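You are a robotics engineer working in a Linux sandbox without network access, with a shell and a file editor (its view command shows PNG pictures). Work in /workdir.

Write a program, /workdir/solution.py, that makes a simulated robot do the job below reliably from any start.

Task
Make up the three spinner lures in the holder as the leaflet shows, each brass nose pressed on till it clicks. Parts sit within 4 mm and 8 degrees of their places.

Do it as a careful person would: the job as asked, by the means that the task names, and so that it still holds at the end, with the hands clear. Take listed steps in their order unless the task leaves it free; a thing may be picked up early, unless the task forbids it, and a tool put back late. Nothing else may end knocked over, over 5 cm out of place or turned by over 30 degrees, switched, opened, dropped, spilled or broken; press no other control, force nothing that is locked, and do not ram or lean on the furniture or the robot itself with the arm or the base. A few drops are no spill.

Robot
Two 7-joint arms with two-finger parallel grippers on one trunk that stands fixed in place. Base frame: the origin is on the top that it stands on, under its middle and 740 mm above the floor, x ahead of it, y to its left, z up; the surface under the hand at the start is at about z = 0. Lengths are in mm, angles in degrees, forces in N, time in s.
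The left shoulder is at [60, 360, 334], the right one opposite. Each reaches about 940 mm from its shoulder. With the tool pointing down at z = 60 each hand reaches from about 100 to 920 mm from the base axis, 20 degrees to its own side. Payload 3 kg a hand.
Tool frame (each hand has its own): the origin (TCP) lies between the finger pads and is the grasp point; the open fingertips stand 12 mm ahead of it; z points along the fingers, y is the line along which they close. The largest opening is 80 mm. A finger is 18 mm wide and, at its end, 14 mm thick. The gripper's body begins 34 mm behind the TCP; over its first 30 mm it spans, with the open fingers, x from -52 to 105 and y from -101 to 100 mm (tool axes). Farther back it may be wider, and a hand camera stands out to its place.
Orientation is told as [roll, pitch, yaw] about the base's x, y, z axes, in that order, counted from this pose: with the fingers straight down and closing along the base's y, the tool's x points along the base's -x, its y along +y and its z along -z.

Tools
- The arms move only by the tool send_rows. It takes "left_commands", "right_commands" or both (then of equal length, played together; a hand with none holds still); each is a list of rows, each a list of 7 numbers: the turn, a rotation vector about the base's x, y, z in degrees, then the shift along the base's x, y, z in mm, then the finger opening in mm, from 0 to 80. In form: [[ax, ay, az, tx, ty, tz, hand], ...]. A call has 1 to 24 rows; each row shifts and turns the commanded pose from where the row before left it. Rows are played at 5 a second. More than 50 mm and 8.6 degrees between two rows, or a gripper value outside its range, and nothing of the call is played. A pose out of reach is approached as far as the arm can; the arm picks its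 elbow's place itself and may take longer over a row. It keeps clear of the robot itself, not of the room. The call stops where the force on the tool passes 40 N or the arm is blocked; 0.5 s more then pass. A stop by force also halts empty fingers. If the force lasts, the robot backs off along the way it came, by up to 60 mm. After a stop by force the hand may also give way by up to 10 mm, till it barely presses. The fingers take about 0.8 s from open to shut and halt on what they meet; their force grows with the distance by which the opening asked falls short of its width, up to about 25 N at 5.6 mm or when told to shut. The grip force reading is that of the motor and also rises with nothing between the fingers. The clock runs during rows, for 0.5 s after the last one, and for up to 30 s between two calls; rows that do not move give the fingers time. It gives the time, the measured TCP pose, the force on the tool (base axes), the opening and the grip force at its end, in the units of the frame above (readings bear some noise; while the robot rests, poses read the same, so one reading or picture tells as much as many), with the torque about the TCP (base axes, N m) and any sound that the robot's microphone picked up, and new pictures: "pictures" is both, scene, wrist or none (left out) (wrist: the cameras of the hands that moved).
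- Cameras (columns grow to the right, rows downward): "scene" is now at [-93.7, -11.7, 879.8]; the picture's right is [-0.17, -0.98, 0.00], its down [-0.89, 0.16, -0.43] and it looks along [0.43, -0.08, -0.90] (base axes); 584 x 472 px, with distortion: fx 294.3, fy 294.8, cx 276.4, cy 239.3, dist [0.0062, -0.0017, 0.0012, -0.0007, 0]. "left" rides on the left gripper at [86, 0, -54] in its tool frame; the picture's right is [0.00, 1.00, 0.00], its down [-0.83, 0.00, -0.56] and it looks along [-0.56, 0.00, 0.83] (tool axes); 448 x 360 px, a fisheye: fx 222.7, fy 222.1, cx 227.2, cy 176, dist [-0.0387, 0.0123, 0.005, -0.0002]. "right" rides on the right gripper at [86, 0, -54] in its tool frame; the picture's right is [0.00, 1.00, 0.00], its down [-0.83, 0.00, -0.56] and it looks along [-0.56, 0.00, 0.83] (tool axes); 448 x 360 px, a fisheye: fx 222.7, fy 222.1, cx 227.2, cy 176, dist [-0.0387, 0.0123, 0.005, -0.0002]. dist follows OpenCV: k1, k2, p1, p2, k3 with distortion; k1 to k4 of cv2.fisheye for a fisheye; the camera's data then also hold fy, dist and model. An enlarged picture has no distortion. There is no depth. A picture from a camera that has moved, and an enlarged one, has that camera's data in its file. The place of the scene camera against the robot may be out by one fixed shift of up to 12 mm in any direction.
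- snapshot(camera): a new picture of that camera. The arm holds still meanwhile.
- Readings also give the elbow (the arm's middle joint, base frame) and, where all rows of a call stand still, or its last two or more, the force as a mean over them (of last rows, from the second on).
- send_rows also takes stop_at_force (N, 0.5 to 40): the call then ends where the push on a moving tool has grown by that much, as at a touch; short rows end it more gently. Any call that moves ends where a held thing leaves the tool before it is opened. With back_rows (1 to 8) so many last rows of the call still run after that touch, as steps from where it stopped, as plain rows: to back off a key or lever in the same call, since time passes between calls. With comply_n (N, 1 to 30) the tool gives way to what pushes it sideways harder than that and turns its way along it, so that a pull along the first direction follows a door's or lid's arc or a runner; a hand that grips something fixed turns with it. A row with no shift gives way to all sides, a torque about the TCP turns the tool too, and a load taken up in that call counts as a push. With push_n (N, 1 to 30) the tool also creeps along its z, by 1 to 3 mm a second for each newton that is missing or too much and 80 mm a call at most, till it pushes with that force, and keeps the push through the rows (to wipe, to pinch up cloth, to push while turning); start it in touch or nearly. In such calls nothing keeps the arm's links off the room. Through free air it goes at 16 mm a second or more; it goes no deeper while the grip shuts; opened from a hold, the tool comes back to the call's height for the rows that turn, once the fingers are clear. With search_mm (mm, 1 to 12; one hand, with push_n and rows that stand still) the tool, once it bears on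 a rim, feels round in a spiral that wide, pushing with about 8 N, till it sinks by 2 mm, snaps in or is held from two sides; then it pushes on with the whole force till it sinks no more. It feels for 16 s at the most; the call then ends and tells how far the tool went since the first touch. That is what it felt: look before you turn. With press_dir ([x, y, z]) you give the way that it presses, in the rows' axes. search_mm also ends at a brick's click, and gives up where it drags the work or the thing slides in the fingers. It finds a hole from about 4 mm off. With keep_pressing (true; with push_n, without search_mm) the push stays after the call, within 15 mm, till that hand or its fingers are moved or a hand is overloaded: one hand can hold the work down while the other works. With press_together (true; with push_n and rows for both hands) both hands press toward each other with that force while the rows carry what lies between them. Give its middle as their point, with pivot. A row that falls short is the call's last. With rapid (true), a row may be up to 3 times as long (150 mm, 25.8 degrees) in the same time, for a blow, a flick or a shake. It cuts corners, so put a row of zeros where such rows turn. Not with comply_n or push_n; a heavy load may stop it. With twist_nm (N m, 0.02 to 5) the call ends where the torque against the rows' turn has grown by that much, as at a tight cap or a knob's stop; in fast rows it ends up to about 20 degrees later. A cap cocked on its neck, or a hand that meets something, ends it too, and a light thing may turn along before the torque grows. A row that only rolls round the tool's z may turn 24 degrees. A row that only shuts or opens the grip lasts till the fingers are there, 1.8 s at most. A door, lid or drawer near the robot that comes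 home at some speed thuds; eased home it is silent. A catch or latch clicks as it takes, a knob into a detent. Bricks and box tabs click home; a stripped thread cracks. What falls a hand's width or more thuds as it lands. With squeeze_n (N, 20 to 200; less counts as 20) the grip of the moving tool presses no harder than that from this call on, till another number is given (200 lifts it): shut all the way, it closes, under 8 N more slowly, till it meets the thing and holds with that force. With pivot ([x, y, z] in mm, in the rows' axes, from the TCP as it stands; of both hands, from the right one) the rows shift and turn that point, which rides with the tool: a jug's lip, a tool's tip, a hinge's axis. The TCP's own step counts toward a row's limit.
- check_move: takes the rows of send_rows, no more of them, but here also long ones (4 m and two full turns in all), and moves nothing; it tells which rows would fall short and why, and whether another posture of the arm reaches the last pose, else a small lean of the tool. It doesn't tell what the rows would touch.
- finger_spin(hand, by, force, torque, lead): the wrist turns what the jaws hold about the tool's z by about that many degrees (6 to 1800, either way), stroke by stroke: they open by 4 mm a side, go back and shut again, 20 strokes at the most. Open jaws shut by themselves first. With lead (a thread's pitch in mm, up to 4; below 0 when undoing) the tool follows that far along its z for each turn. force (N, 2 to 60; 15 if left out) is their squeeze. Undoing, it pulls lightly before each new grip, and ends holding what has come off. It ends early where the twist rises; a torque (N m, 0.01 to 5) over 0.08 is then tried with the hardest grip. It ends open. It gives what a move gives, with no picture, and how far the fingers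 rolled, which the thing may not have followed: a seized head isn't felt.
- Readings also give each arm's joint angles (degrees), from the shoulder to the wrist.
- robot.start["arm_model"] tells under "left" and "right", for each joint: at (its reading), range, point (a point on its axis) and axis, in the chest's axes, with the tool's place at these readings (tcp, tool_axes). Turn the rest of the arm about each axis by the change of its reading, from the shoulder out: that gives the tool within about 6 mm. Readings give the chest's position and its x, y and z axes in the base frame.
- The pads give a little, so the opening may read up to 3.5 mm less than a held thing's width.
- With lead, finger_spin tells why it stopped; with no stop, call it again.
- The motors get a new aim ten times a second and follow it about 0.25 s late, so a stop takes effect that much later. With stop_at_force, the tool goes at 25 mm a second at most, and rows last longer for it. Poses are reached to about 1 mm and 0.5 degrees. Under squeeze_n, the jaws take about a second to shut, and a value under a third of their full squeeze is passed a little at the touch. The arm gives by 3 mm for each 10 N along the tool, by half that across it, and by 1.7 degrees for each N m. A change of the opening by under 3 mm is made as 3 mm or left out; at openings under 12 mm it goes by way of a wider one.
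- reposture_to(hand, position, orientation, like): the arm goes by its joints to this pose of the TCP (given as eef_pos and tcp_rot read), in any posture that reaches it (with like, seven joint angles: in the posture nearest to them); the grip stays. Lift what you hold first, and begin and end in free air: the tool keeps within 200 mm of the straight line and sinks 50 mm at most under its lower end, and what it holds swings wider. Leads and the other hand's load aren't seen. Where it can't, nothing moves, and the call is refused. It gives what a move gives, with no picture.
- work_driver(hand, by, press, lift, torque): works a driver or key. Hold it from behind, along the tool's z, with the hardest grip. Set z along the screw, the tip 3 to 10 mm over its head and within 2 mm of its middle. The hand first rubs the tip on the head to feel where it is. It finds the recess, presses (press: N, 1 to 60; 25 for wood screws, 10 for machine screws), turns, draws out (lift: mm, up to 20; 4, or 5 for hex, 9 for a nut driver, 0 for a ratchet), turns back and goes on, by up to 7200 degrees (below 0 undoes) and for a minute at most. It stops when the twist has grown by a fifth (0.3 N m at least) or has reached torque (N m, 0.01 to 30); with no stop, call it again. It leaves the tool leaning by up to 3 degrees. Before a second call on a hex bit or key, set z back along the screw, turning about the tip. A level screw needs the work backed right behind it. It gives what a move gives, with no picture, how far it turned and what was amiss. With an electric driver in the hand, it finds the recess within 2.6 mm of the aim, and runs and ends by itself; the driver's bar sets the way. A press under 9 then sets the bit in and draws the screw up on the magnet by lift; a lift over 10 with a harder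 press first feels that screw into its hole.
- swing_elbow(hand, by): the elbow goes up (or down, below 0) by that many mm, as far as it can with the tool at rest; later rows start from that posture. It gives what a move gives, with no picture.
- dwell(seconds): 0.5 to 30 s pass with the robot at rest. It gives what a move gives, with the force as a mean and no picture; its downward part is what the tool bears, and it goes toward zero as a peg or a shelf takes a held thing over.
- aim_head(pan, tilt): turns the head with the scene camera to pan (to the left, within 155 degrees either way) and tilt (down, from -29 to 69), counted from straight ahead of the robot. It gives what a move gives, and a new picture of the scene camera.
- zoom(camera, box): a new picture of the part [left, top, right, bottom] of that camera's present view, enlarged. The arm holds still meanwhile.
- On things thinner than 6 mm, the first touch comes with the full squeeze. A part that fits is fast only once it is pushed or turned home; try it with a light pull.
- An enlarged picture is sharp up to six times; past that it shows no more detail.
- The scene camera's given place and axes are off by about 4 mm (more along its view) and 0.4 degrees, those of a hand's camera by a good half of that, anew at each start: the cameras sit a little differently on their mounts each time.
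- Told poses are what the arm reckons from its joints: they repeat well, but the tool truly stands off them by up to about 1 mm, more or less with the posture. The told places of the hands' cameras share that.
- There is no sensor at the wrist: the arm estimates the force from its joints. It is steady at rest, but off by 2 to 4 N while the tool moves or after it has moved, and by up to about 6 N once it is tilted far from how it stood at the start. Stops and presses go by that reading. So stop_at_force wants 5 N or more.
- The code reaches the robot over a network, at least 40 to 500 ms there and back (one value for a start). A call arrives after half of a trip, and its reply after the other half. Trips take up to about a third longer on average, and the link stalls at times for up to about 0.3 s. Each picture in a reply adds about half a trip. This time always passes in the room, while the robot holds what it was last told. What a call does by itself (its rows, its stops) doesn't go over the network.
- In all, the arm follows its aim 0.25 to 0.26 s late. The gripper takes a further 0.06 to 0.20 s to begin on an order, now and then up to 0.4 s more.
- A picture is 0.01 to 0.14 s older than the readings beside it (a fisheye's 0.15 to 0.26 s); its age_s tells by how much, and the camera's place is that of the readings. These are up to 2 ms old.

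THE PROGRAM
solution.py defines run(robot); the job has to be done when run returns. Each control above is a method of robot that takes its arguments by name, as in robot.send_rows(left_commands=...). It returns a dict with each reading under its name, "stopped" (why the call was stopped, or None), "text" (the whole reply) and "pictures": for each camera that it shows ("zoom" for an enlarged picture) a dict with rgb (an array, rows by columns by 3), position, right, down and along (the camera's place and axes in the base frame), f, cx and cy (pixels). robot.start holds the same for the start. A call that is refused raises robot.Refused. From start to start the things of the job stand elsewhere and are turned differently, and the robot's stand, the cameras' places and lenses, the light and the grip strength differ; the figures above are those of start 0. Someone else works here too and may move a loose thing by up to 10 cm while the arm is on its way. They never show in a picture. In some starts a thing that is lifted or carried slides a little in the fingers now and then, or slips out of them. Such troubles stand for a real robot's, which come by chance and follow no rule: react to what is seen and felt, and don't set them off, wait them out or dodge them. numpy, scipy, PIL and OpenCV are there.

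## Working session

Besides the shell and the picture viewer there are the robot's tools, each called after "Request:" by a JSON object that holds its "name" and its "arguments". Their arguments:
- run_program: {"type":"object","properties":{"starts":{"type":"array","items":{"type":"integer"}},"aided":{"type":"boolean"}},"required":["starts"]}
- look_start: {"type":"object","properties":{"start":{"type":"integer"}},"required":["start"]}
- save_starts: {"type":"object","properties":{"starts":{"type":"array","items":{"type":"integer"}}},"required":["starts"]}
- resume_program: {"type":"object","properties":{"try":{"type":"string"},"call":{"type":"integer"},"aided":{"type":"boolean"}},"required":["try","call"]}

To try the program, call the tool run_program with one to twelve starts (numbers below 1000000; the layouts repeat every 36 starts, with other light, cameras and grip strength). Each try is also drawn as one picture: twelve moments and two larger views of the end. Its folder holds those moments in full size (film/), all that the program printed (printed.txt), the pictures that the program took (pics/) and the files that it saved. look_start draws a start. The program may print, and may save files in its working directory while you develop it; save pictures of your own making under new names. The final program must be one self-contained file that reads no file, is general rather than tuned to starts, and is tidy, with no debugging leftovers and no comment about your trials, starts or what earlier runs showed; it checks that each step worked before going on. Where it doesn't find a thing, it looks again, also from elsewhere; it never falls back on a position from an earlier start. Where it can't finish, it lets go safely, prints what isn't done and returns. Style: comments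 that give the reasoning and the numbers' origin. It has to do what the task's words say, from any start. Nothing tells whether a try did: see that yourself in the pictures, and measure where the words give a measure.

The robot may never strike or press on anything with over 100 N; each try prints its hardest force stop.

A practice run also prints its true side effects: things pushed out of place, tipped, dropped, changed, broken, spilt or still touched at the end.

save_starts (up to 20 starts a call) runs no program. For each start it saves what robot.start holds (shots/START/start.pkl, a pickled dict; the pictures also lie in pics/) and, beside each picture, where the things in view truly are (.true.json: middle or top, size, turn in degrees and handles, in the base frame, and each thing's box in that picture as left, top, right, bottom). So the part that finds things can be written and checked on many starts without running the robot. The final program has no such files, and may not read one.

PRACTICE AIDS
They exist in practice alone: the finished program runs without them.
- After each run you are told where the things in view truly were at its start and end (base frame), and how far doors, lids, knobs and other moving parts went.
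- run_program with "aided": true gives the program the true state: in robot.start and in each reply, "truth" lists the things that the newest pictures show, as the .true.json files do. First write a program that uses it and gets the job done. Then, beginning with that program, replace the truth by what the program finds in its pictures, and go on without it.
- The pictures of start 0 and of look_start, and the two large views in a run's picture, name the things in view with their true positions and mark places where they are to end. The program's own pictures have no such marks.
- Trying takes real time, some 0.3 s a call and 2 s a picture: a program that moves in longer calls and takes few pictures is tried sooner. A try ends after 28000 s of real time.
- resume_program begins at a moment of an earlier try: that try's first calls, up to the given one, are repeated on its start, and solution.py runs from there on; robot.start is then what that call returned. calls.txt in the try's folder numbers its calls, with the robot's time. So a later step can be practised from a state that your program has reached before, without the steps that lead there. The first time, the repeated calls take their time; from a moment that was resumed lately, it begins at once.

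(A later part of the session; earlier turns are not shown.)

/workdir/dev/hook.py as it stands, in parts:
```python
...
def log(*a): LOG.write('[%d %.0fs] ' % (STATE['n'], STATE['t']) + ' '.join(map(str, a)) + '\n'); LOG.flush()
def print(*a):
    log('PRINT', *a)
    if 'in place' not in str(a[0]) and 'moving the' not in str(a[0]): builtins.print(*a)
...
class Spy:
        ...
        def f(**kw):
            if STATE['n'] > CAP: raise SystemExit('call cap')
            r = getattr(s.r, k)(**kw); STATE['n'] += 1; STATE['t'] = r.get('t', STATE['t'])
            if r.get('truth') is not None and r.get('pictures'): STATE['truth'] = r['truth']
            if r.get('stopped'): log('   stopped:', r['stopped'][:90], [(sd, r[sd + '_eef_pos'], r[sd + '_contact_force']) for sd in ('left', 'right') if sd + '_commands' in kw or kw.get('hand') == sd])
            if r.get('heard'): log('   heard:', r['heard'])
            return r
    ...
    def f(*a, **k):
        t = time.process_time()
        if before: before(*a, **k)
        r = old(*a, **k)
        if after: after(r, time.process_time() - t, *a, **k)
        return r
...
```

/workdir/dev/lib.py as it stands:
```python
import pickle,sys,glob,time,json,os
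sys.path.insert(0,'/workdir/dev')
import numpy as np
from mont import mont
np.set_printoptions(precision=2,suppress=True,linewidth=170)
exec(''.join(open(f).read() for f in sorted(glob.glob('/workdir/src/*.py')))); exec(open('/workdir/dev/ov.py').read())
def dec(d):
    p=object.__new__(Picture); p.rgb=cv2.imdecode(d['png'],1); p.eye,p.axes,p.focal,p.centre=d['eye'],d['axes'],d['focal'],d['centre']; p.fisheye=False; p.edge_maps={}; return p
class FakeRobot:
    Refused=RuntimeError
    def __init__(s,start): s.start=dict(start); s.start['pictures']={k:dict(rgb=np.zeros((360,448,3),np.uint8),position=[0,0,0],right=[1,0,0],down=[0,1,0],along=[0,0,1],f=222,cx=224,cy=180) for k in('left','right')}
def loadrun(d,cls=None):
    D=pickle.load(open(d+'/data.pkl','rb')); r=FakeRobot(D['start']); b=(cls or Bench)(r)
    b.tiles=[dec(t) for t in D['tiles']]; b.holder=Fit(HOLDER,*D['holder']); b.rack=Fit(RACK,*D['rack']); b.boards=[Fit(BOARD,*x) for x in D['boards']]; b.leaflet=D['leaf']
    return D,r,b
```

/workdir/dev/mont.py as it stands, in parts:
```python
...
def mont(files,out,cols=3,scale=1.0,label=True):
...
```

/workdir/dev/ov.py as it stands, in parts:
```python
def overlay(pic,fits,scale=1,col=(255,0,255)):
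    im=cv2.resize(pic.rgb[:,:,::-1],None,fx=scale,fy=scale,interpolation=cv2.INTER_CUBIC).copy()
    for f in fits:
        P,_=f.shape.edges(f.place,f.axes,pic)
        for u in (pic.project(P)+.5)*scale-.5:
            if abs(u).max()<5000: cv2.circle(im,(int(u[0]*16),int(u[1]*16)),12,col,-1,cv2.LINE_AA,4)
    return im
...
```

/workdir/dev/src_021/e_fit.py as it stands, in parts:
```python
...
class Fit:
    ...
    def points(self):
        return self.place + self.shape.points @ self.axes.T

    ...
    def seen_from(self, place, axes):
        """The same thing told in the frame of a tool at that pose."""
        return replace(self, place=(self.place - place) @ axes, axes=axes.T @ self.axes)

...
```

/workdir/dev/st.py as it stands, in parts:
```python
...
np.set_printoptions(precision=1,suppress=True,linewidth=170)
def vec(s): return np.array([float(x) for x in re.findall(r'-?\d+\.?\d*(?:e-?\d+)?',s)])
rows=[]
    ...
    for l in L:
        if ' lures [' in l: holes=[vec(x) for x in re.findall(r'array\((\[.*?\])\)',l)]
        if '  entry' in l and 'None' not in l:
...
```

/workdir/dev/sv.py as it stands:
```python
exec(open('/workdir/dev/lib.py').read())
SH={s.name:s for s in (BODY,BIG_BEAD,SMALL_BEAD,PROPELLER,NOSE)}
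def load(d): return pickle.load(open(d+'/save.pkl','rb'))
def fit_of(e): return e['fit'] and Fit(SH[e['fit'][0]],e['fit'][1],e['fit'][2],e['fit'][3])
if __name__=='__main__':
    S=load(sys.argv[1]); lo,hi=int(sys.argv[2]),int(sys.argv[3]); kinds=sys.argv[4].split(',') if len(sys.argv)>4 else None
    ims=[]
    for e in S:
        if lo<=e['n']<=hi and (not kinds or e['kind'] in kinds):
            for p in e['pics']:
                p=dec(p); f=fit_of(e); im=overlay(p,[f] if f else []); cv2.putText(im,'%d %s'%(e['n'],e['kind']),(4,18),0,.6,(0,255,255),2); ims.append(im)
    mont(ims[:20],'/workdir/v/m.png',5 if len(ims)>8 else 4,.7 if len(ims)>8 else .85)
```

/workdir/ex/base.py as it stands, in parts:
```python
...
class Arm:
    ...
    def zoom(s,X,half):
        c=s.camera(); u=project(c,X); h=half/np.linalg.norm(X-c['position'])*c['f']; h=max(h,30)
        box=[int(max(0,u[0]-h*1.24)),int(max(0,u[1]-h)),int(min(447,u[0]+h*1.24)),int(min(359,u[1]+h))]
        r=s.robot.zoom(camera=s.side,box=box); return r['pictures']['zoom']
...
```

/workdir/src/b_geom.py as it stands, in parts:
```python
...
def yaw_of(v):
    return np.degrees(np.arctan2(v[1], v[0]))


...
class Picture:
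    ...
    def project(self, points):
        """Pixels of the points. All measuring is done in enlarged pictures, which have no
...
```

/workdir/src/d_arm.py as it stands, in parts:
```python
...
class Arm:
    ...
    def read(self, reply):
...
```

View /workdir/v/m.png

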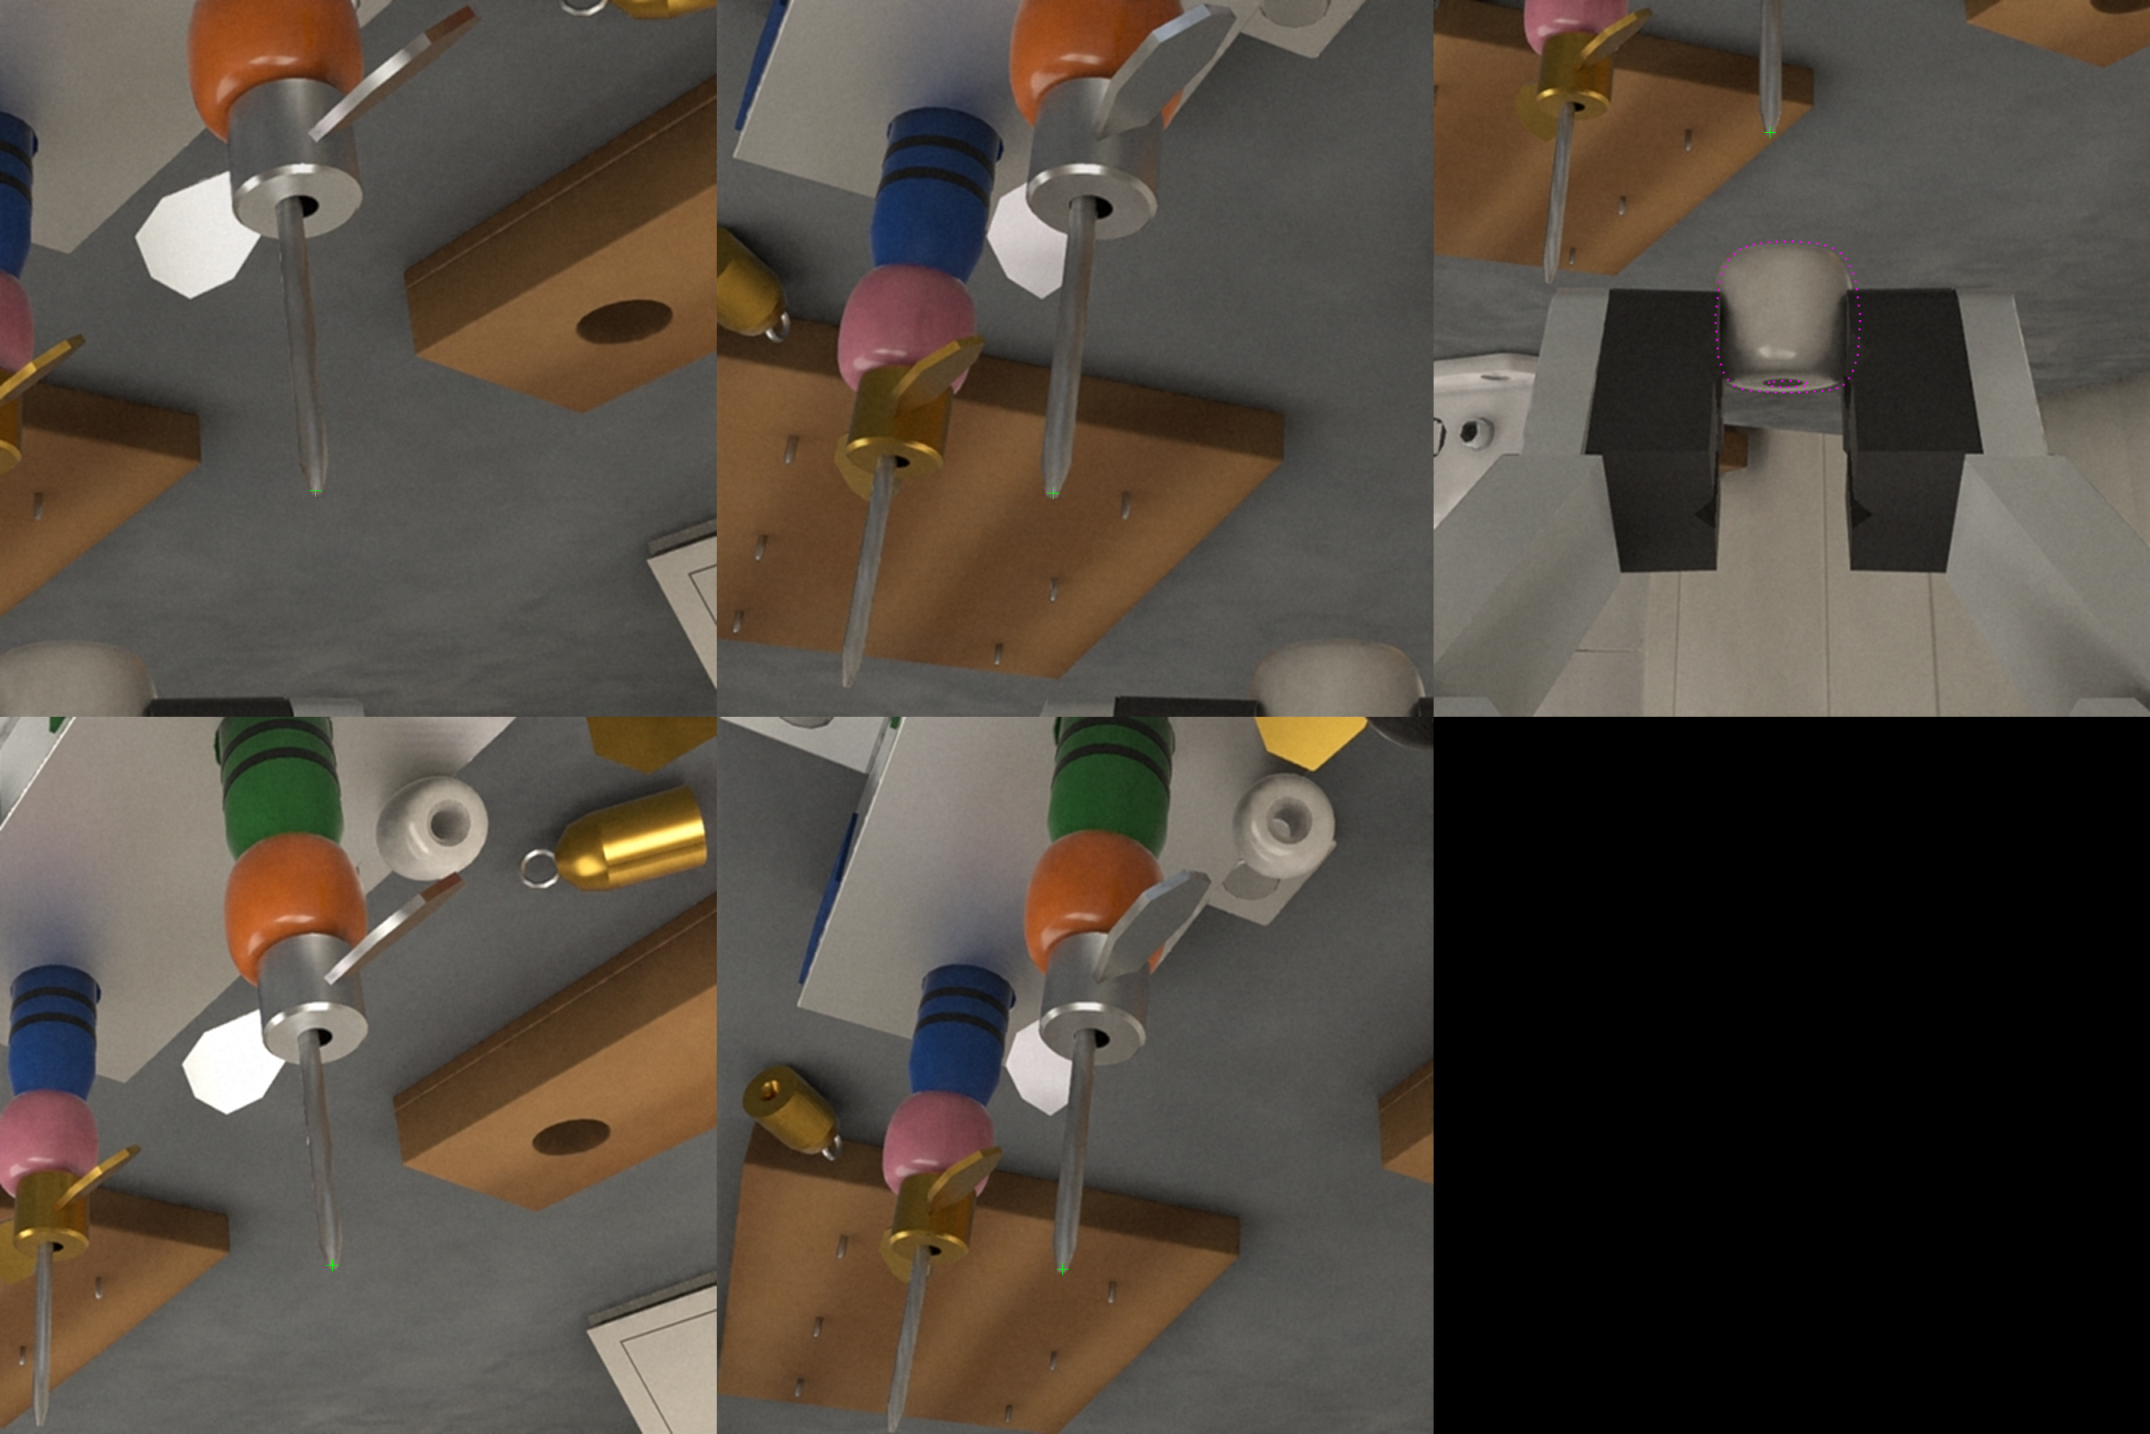

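```bash
cd /workdir; rm -f v/m.png; cat > dev/t21.py <<'E'
exec(open('/workdir/dev/sv.py').read().split("if __name__")[0])
S=load('runs/022_start188'); ims=[]
for e in S:
    if e['kind']=='hand' and e['n']>330:
        p=dec(e['pics'][0]); f=fit_of(e); im=overlay(p,[f],1.2); T,A=e['tool']
        for y in (-e['gap']/2,0,e['gap']/2):
            l=T+np.array([[9,y,12],[9,y,-6]])@A.T; cv2.polylines(im,[np.int32((p.project(l)+.5)*1.2)],False,(0,255,0),1)
        cv2.putText(im,'%d'%e['n'],(4,18),0,.6,(0,255,255),2); ims.append(im); print(e['n'],(p.eye-T)@A,e['held'][0],f.seen_from(T,A).place, np.round(yaw_of(A[:,1])))
mont(ims[:8],'v/m.png',4,.8)
E
python dev/t21.py
```

```text
348 [ 87.    -1.43 -53.93] [ 3.09 -0.   14.58] [ 3.18 -1.32 14.98] 135.0
384 [ 85.8   -1.1  -53.66] [ 3.07 -0.01 15.5 ] [ 2.8  -1.08 14.53] 106.0
418 [ 83.65  -1.17 -56.72] [ 6.28 -0.01 14.06] [ 6.01 -0.16 13.61] -45.0
454 [ 86.97   1.47 -53.76] [ 3.41 -0.   14.61] [ 3.29  1.57 14.38] -45.0
508 [ 87.49  -1.37 -54.12] [-2.85 -0.02 15.45] [-2.79 -1.19 15.22] 134.0
541 [ 87.3    1.51 -53.95] [-0.21 -0.   14.1 ] [-0.04  1.63 15.39] -46.0
574 [ 86.04   1.13 -53.69] [ 6.89  0.01 14.99] [ 6.73  1.72 14.25] -15.0
706 [ 82.86  -0.31 -56.26] [-6.58  0.01 14.69] [-6.71  0.53 15.29] 46.0
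786 [ 87.28  -1.45 -53.68] [ 2.78  0.04 14.64] [ 2.83 -1.32 14.58] 153.0
860 [ 86.33   1.   -53.99] [ 3.27  0.   14.44] [ 2.71  1.34 13.45] -17.0
```

View /workdir/v/m.png

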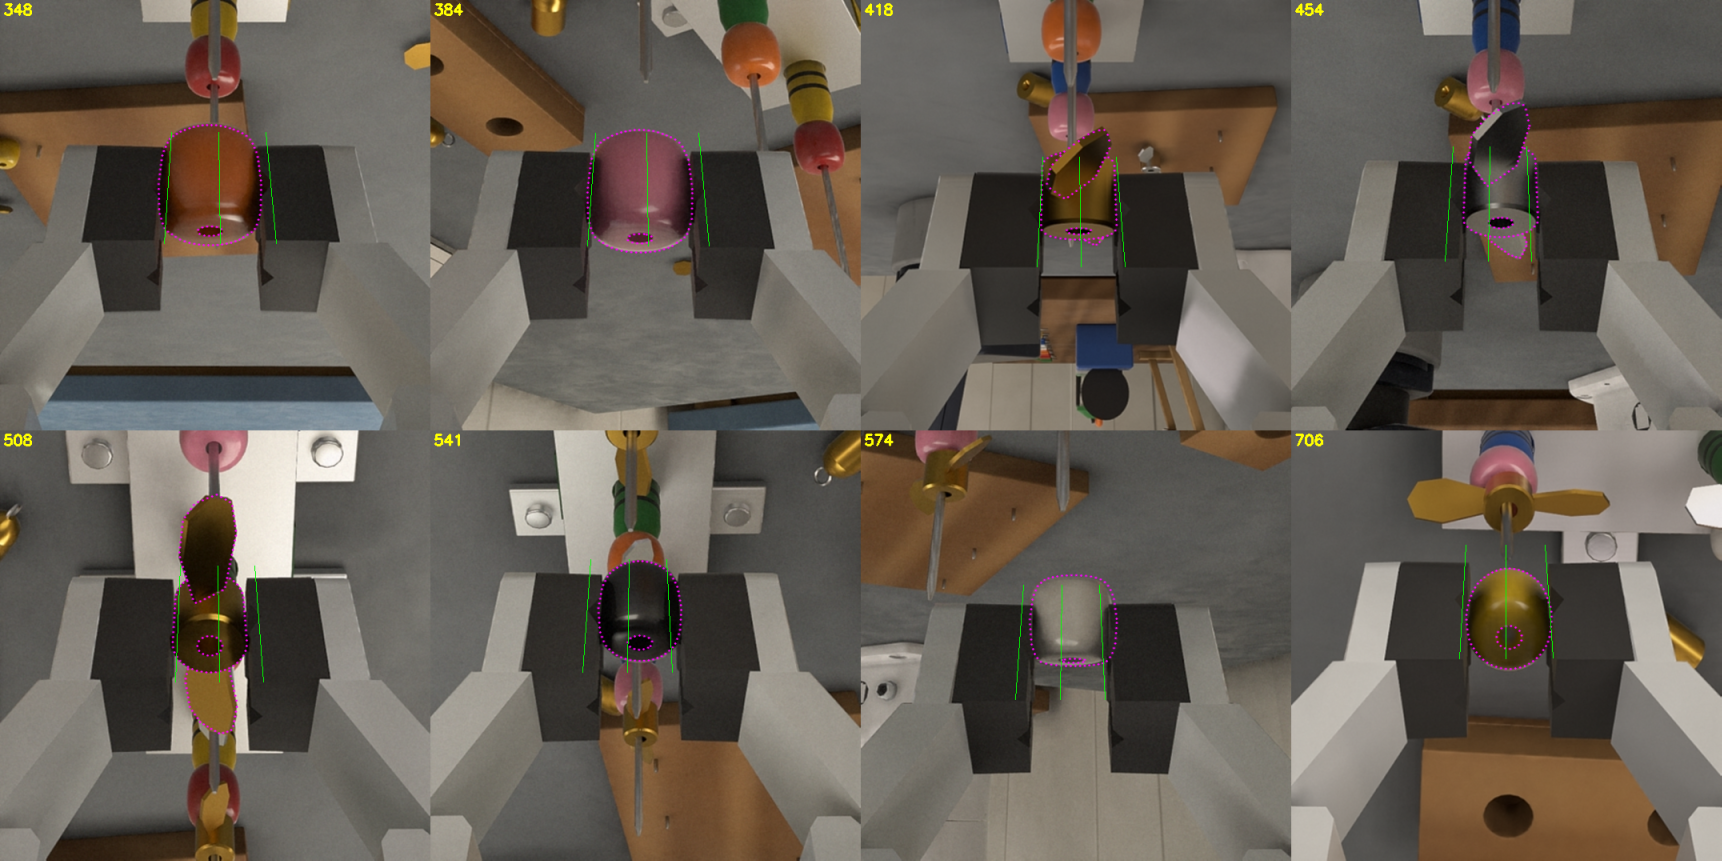

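```bash
cd /workdir; cat runs/022_start188/pics/$(ls runs/022_start188/pics | grep zoom.json | sed -n 30p); echo; cat > dev/t21.py <<'E'
exec(open('/workdir/dev/sv.py').read().split("if __name__")[0])
for run in ('runs/022_start188','runs/022_start194','runs/022_start180'):
  S=load(run); J=[(f,json.load(open(f))) for f in glob.glob(run+'/pics/*zoom.json')]
  for e in S:
    if e['kind']=='hand':
        p=dec(e['pics'][0]); T,A=e['tool']; f,j=min([x for x in J if abs(int(x[0].split('/')[-1].split('_')[0])-e['n'])<25],key=lambda x:np.linalg.norm(x[1]['position']-p.eye))
        R=np.array([j['right'],j['down'],j['along']]).T; loc=(j['position']-T)@A
        print(e['n'],'raw',loc,'world off',A@(loc-[86,0,-54]),'along',j['along']@A,'right',j['right']@A,'yaw',np.round(yaw_of(A[:,1])))
  print()
E
python dev/t21.py
```

```text
{"position": [320.2, 96.5, 118.8], "right": [-0.0047, -1.0, 0.0011], "down": [-0.8275, 0.0046, 0.5614], "along": [-0.5614, 0.0018, -0.8275], "f": 803.5, "cx": 398.8, "cy": 158.2, "age_s": 0.201}
201 raw [ 46.3  -26.27 -31.12] world off [-46.7   -9.69 -22.7 ] along [0.32 0.09 0.94] right [ 0.27 -0.96  0.  ] yaw -45.0
230 raw [146.61   0.95 -55.65] world off [43.46 42.25  1.75] along [-0.57  0.    0.82] right [-0.  1. -0.] yaw -45.0
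265 raw [144.8    0.85 -55.35] world off [42.46 40.68  1.25] along [-0.56 -0.    0.83] right [0.01 1.   0.01] yaw -45.0
312 raw [157.92   6.95 -33.88] world off [ 53.35 -22.22 -47.8 ] along [-0.4  -0.19  0.9 ] right [-0.23  0.97  0.11] yaw -105.0
348 raw [-37.93 -21.35 -43.53] world off [102.74  71.6   15.56] along [0.72 0.   0.69] right [-0.   -1.    0.01] yaw 135.0
384 raw [ 31.13  -0.11 -43.38] world off [53.82 15.05  0.83] along [-0.48  0.34  0.81] right [ 0.47  0.88 -0.09] yaw 106.0
418 raw [-155.42  -18.75   30.35] world off [-193.9  -166.34   22.  ] along [0.94 0.   0.34] right [ 0.01 -1.   -0.  ] yaw -45.0
454 raw [154.79  -1.48 -47.64] world off [ 45.95  47.39 -20.41] along [-0.73  0.    0.69] right [ 0.  1. -0.] yaw -45.0
508 raw [ 40.67 -45.01  31.31] world off [ 50.06 -13.7  -93.08] along [ 0.58 -0.21  0.79] right [-0.26 -0.96 -0.06] yaw 134.0
541 raw [ 90.94 -55.79 -40.78] world off [-35.32  43.48 -13.2 ] along [-0.32 -0.1   0.94] right [-0.31  0.95 -0.  ] yaw -46.0
574 raw [ 101.35   58.31 -104.7 ] world off [65.32 18.61 39.92] along [-0.1  -0.29  0.95] right [-0.47  0.86  0.21] yaw -15.0
706 raw [  47.87  -25.71 -131.32] world off [ 29.86 -64.39  55.29] along [-0.35  0.56  0.75] right [0.91 0.02 0.41] yaw 46.0
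786 raw [ 95.05 -74.66 -13.5 ] world off [ 66.66 -33.93 -41.24] along [ 0.17 -0.56  0.81] right [-0.98  0.01  0.21] yaw 153.0
860 raw [  6.49  22.84 -39.18] world off [ -1.35 -84.     2.46] along [0.84 0.13 0.53] right [ 0.17 -0.98 -0.03] yaw -17.0

306 raw [ 84.41 -16.77 -41.48] world off [ 10.81  12.9  -12.55] along [0.07 0.02 1.  ] right [ 0.25 -0.97  0.  ] yaw -135.0
337 raw [ 31.5   12.28 -66.68] world off [-38.07  41.    12.3 ] along [-0.55  0.14  0.82] right [ 0.25  0.97 -0.  ] yaw -150.0
372 raw [ 25.73  -4.06 -55.29] world off [-26.62  54.23   1.3 ] along [-0.56  0.    0.83] right [ 0.  1. -0.] yaw -150.0
406 raw [134.71  73.85 -21.05] world off [ 32.03 -86.01 -22.1 ] along [-0.56 -0.39  0.73] right [-0.68  0.71 -0.15] yaw -106.0
441 raw [142.94   3.9  -50.41] world off [ 25.01 -51.3   -3.6 ] along [-0.56  0.    0.83] right [ 0.  1. -0.] yaw -150.0
478 raw [ 17.12   8.88 -58.57] world off [-27.18  61.27  18.76] along [-0.36  0.14  0.92] right [ 0.23  0.97 -0.05] yaw -164.0
535 raw [182.19  65.29 -73.13] world off [  23.62 -115.42   -1.01] along [-0.48 -0.35  0.81] right [-0.47  0.87  0.1 ] yaw -135.0
570 raw [-26.15  -0.66 -41.95] world off [ 75.03 -76.56 -35.1 ] along [ 0.56 -0.    0.83] right [-0.01 -1.    0.  ] yaw 45.0
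671 raw [ 227.52 -110.12   10.28] world off [-187.77   31.98   -1.51] along [-0.39  0.06  0.92] right [ 0.89 -0.24  0.39] yaw 45.0
703 raw [  20.9    29.88 -101.68] world off [-40.65 -29.6   69.82] along [0.51 0.12 0.85] right [ 0.64 -0.71 -0.28] yaw -90.0
736 raw [ 29.97 -48.84 -32.2 ] world off [-27.79  72.24   2.95] along [-0.46  0.42  0.78] right [ 0.45  0.87 -0.2 ] yaw -120.0
774 raw [ 33.16 -18.16 -23.98] world off [-12.84  59.24 -18.67] along [-0.61  0.43  0.67] right [ 0.5   0.86 -0.1 ] yaw -150.0

230 raw [139.47   9.1  -57.36] world off [ 31.51 -44.13   3.5 ] along [-0.11 -0.31  0.95] right [-0.95  0.32 -0.  ] yaw -135.0
261 raw [ 25.69  -0.09 -53.59] world off [-42.5   42.78  -0.2 ] along [-0.56 -0.    0.83] right [0.   1.   0.01] yaw -135.0
294 raw [ 26.04   0.22 -55.39] world off [-42.32  42.46   1.6 ] along [-0.56  0.    0.83] right [ 0.  1. -0.] yaw -135.0
335 raw [-18.62  67.66 -62.71] world off [115.13  37.92  30.09] along [-0.31  0.28  0.91] right [ 0.5   0.86 -0.1 ] yaw 74.0
370 raw [110.09 130.1  -40.82] world off [102.59 -81.57 -22.4 ] along [ 0.85 -0.    0.53] right [-0.01 -1.    0.01] yaw -46.0
402 raw [-40.93 -98.74 -17.77] world off [-16.73 159.91 -36.35] along [0.01 0.85 0.53] right [ 1.   -0.01  0.  ] yaw -136.0
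437 raw [43.25 27.72 16.25] world off [ 38.84   0.36 -77.6 ] along [-0.03 -0.54  0.84] right [-0.94 -0.26 -0.2 ] yaw 45.0
468 raw [133.68   1.7  -80.03] world off [ 35.57 -37.97  15.73] along [-0.38 -0.01  0.92] right [-0.02  1.    0.  ] yaw -135.0
572 raw [101.55  18.55 -14.2 ] world off [  3.48 -29.81 -35.63] along [-0.78  0.37  0.51] right [0.49 0.87 0.11] yaw -135.0
622 raw [ 174.64  -26.47 -109.76] world off [ 73.81 -70.15  36.03] along [-0.16  0.09  0.98] right [ 0.23  0.97 -0.05] yaw -149.0
653 raw [132.88   0.09 -72.23] world off [ 33.1  -33.25  18.15] along [-0.37 -0.    0.93] right [0. 1. 0.] yaw -135.0
710 raw [ 19.85 -11.51 -57.79] world off [-50.53  40.79  17.46] along [-0.36 -0.16  0.92] right [-0.28  0.96  0.06] yaw -119.0
771 raw [191.4  -74.12 -78.39] world off [115.11 -62.8    1.56] along [-0.44  0.4   0.8 ] right [ 0.55  0.83 -0.12] yaw -153.0
854 raw [105.92  54.67  -8.87] world off [ 36.24 -40.93 -49.33] along [0.95 0.12 0.29] right [ 0.15 -0.99 -0.06] yaw -48.0
939 raw [ 82.51 -39.86 -52.96] world off [-29.05  27.53   0.2 ] along [-0.56  0.    0.83] right [0.01 1.   0.  ] yaw -49.0
```

```bash
cd /workdir; cat > dev/t21.py <<'E'
exec(open('/workdir/dev/sv.py').read().split("if __name__")[0])
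for run in ('runs/022_start188','runs/022_start194','runs/022_start180'):
  S=load(run); print(os.popen('grep calibrated %s/log.txt'%run).read())
  for e in S:
    if e['kind']=='hand':
        p=dec(e['pics'][0]); T,A=e['tool']; loc=(p.eye-T)@A
        print(e['n'],'loc',loc,'along',100*p.axes[:,2]@A,'right',100*p.axes[:,0]@A,'yaw',np.round(yaw_of(A[:,1])))
  print()
E
python dev/t21.py | head -50
```

```text
[36 49s] calibrated left 6 [-1.05  3.59 -0.36  0.22  0.11 -0.02] [346.32 219.94   0.  ] 2s
[53 73s] calibrated right 6 [-0.13 -2.18  0.52 -0.11  0.03  0.03] [347.53 218.29   0.  ] 2s

201 loc [ 87.16   1.49 -53.85] along [-56.47  -0.03  82.53] right [ -0.28 100.    -0.16] yaw -45.0
230 loc [ 87.31   1.   -54.  ] along [-56.52  -0.06  82.5 ] right [ -0.18 100.    -0.05] yaw -45.0
265 loc [ 87.48   1.28 -54.09] along [-56.49  -0.04  82.51] right [ -0.19 100.    -0.08] yaw -45.0
312 loc [ 83.38  -1.51 -56.6 ] along [-55.88   0.05  82.93] right [ -0.12 100.    -0.15] yaw -105.0
348 loc [ 87.    -1.43 -53.93] along [-56.26  -0.2   82.67] right [ -0.19 100.     0.1 ] yaw 135.0
384 loc [ 85.8   -1.1  -53.66] along [-56.37  -0.27  82.59] right [ -0.18 100.     0.2 ] yaw 106.0
418 loc [ 83.65  -1.17 -56.72] along [-56.06   0.16  82.81] right [  0.01 100.    -0.18] yaw -45.0
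454 loc [ 86.97   1.47 -53.76] along [-56.52  -0.1   82.5 ] right [ -0.29 100.    -0.09] yaw -45.0
508 loc [ 87.49  -1.37 -54.12] along [-56.24  -0.11  82.69] right [ -0.14 100.     0.04] yaw 134.0
541 loc [ 87.3    1.51 -53.95] along [-56.47  -0.08  82.54] right [ -0.25 100.    -0.07] yaw -46.0
574 loc [ 86.04   1.13 -53.69] along [-56.51  -0.15  82.5 ] right [ -0.18 100.     0.06] yaw -15.0
706 loc [ 82.86  -0.31 -56.26] along [-56.02  -0.08  82.83] right [ -0.11 100.     0.  ] yaw 46.0
786 loc [ 87.28  -1.45 -53.68] along [-56.27  -0.1   82.67] right [ -0.2  100.    -0.01] yaw 153.0
860 loc [ 86.33   1.   -53.99] along [-56.5   -0.09  82.51] right [ -0.19 100.    -0.01] yaw -17.0

[36 47s] calibrated right 6 [-0.84 -0.8  -0.81 -0.19 -0.19  0.16] [ 346.61 -217.62    0.  ] 2s
[54 75s] calibrated left 6 [ 0.18 -0.04  0.26 -0.25 -0.19 -0.13] [ 345.4 -219.     0. ] 2s

306 loc [ 84.84   0.68 -53.62] along [-56.82  -0.25  82.29] right [ -0.05 100.     0.27] yaw -135.0
337 loc [ 85.25   0.47 -53.77] along [-56.84  -0.26  82.27] right [ -0.06 100.01   0.28] yaw -150.0
372 loc [ 85.01   0.85 -53.97] along [-56.71  -0.22  82.36] right [ -0.07 100.01   0.22] yaw -150.0
406 loc [ 84.85   0.38 -53.98] along [-56.84  -0.4   82.28] right [ -0.03 100.     0.47] yaw -106.0
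441 loc [ 84.72   0.99 -53.97] along [-56.78  -0.2   82.33] right [ -0.03 100.     0.21] yaw -150.0
478 loc [ 85.44   0.66 -53.84] along [-56.79  -0.23  82.31] right [ -0.05 100.     0.23] yaw -164.0
535 loc [ 84.95   0.6  -53.56] along [-56.83  -0.32  82.28] right [ -0.04 100.01   0.37] yaw -135.0
570 loc [ 87.68   0.06 -55.43] along [-56.35  -0.45  82.61] right [ -0.5 100.    0.2] yaw 45.0
671 loc [ 87.59   0.37 -55.53] along [-56.27  -0.46  82.67] right [ -0.54 100.     0.18] yaw 45.0
703 loc [ 86.63  -1.94 -55.44] along [-56.7   -0.37  82.38] right [ -0.41 100.     0.18] yaw -90.0
736 loc [ 86.09  -2.07 -55.67] along [-56.7   -0.31  82.37] right [ -0.46 100.     0.07] yaw -120.0
774 loc [ 85.25   0.79 -53.76] along [-56.82  -0.3   82.29] right [ -0.21 100.     0.23] yaw -150.0

[36 48s] calibrated right 6 [ 0.84  0.67 -2.26 -0.3   0.23 -0.15] [ 345.54 -219.96    0.  ] 2s
[55 78s] calibrated left 6 [ 0.06  0.61  4.45 -0.03 -0.08 -0.06] [ 347.72 -219.21    0.  ] 2s

230 loc [ 83.17  -0.06 -51.06] along [-56.14  -0.09  82.75] right [ -0.09 100.     0.04] yaw -135.0
261 loc [ 83.5    0.29 -50.76] along [-56.09  -0.11  82.79] right [ -0.04 100.     0.11] yaw -135.0
294 loc [ 83.5   -0.1  -50.56] along [-56.13  -0.01  82.76] right [  0.03 100.     0.04] yaw -135.0
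335 loc [ 82.4   -0.39 -50.64] along [-56.47  -0.24  82.53] right [  0.09 100.01   0.35] yaw 74.0
370 loc [ 82.34   0.76 -50.81] along [-56.26  -0.01  82.68] right [ -0.07 100.    -0.03] yaw -46.0
402 loc [ 83.47  -0.01 -50.71] along [-56.07  -0.23  82.8 ] right [ -0.06 100.     0.24] yaw -136.0
437 loc [ 81.63  -0.15 -51.05] along [-56.39  -0.18  82.58] right [  0.04 100.     0.23] yaw 45.0
468 loc [ 83.5    0.06 -50.79] along [-56.09  -0.19  82.79] right [ -0.08 100.01   0.18] yaw -135.0
572 loc [ 83.58  -0.06 -50.71] along [-56.07  -0.16  82.81] right [  0.01 100.     0.2 ] yaw -135.0
622 loc [ 83.41  -0.15 -50.77] along [-56.15  -0.13  82.76] right [ -0.04 100.     0.13] yaw -149.0
653 loc [ 83.25   0.31 -50.8 ] along [-56.02  -0.18  82.83] right [  0.04 100.01   0.25] yaw -135.0
710 loc [ 83.4    0.08 -50.8 ] along [-56.06   0.02  82.81] right [  0.05 100.     0.02] yaw -119.0
771 loc [ 83.39  -0.17 -51.  ] along [-56.08  -0.16  82.8 ] right [  0.02 100.     0.21] yaw -153.0
```

```bash
cd /workdir; cat > dev/t21.py <<'E'
exec(open('/workdir/dev/sv.py').read().split("if __name__")[0])
import re
rows=[]
for run in sorted(glob.glob('runs/022_*')):
  S=load(run); L=open(run+'/log.txt').read().split('\n')
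  H=[l for l in L if ' in hand' in l]; E=[e for e in S if e['kind']=='hand']; arms=[re.search('(left|right)',l)[1] for l in L if '  entry' in l]
  by={}
  for e,l in zip(E,H):
        p=dec(e['pics'][0]); T,A=e['tool']; loc=(p.eye-T)@A; f=fit_of(e); y=A[:,1]
        c=f.place+f.axes[:,2]*f.shape.points[:,2].max()/2
        i=L.index(l); arm=re.search('(left|right)',[x for x in L[:i] if '  entry' in x][-1])[1]
        # truth of the in-hand picture
        m=re.search(r"array\((\[.*?\])\)",l)
        if not m: continue
        err=np.array([float(x) for x in re.findall(r'-?\d+\.?\d*',m[1])])
        if np.linalg.norm(err)>6: continue
        cam=err@y; tool=cam-(c-T)@y
        rows.append((cam,tool,loc[1])); by.setdefault(arm,[]).append((round(cam,1),round(tool,1)))
  print(run[-3:],{k:np.array(v).T.tolist() for k,v in by.items()})
r=np.array(rows); print(len(r),'rms cam',np.sqrt((r[:,0]**2).mean()),'rms tool',np.sqrt((r[:,1]**2).mean()))
E
python dev/t21.py | cut -c1-330
```

```text
180 {'left': [[-0.9, -1.1, -0.8, 0.2, 0.7, -0.9, 0.8, -1.1, -0.9, -1.3, -0.8, -0.5, -0.4, 0.9, 0.6], [-0.9, -1.4, -0.8, 0.6, -0.0, -0.9, 0.9, -1.1, -0.8, -1.2, -1.1, -0.7, -0.3, 0.0, -0.2]]}
181 {'left': [[-0.0, 0.1, 1.2, -0.2, 0.3, 0.6, 0.1, -0.7, 0.4, 0.1, 0.5], [-0.1, -0.2, 0.3, -0.1, 0.2, 0.9, 0.3, -0.6, 0.1, -0.5, 0.1]], 'right': [[0.9, 0.1, 1.3], [-0.1, 0.1, 0.7]]}
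183 {'left': [[1.0, 0.8, 1.3, 1.5, -0.7, -0.5, -1.3, 1.3, 0.9, 1.6], [0.7, 0.5, 0.7, 1.1, -0.2, -0.0, -0.6, 0.8, 0.3, 0.8]], 'right': [[-0.3, -1.5], [0.1, 0.4]]}
187 {'right': [[0.9, 0.1, 1.5, -0.1], [0.4, 0.2, 0.5, 0.1]], 'left': [[0.9, 0.1, 0.2, -0.7, -0.5, 0.3], [0.6, 0.0, -0.2, -0.4, -0.0, 0.0]]}
188 {'right': [[1.8, 1.0, 1.6, -1.9, -1.1, 1.7, -1.1, 1.7, 2.1, -2.0, 1.8], [0.1, -0.3, 0.1, -0.6, -0.1, 0.1, 0.1, 0.0, 0.3, -0.6, 0.5]], 'left': [[-0.4, -0.5, 0.4], [0.2, -0.3, -0.2]]}
194 {'left': [[0.6, 0.2, 0.3, 0.1, 0.6, 0.5, -0.1, 0.6], [-0.2, -0.2, -0.6, -0.2, -0.5, -0.2, -0.5, -0.1]], 'right': [[1.5, 1.3, -1.0, -2.0], [0.5, -0.0, -0.1, -0.2]]}
197 {'left': [[-1.2, -1.0, -1.1, 1.0, -0.6, 0.6, -0.2, -1.1, -0.2], [-1.0, -0.9, -0.9, 0.5, -0.1, 0.5, -0.1, -0.8, 0.3]], 'right': [[0.5, -0.5, 1.1], [-0.2, -0.3, 0.5]]}
199 {'left': [[1.1, 0.8, 1.3, 1.5, 1.0, 1.3, 1.5, 1.0, 1.0, 0.5], [-0.0, 0.2, 0.1, 0.4, -0.2, 0.2, 0.4, -0.0, 0.1, -0.4]], 'right': [[-0.1, 0.4, -0.1], [0.4, -0.4, -0.0]]}
102 rms cam 0.9846237751635295 rms tool 0.509277348114066
```

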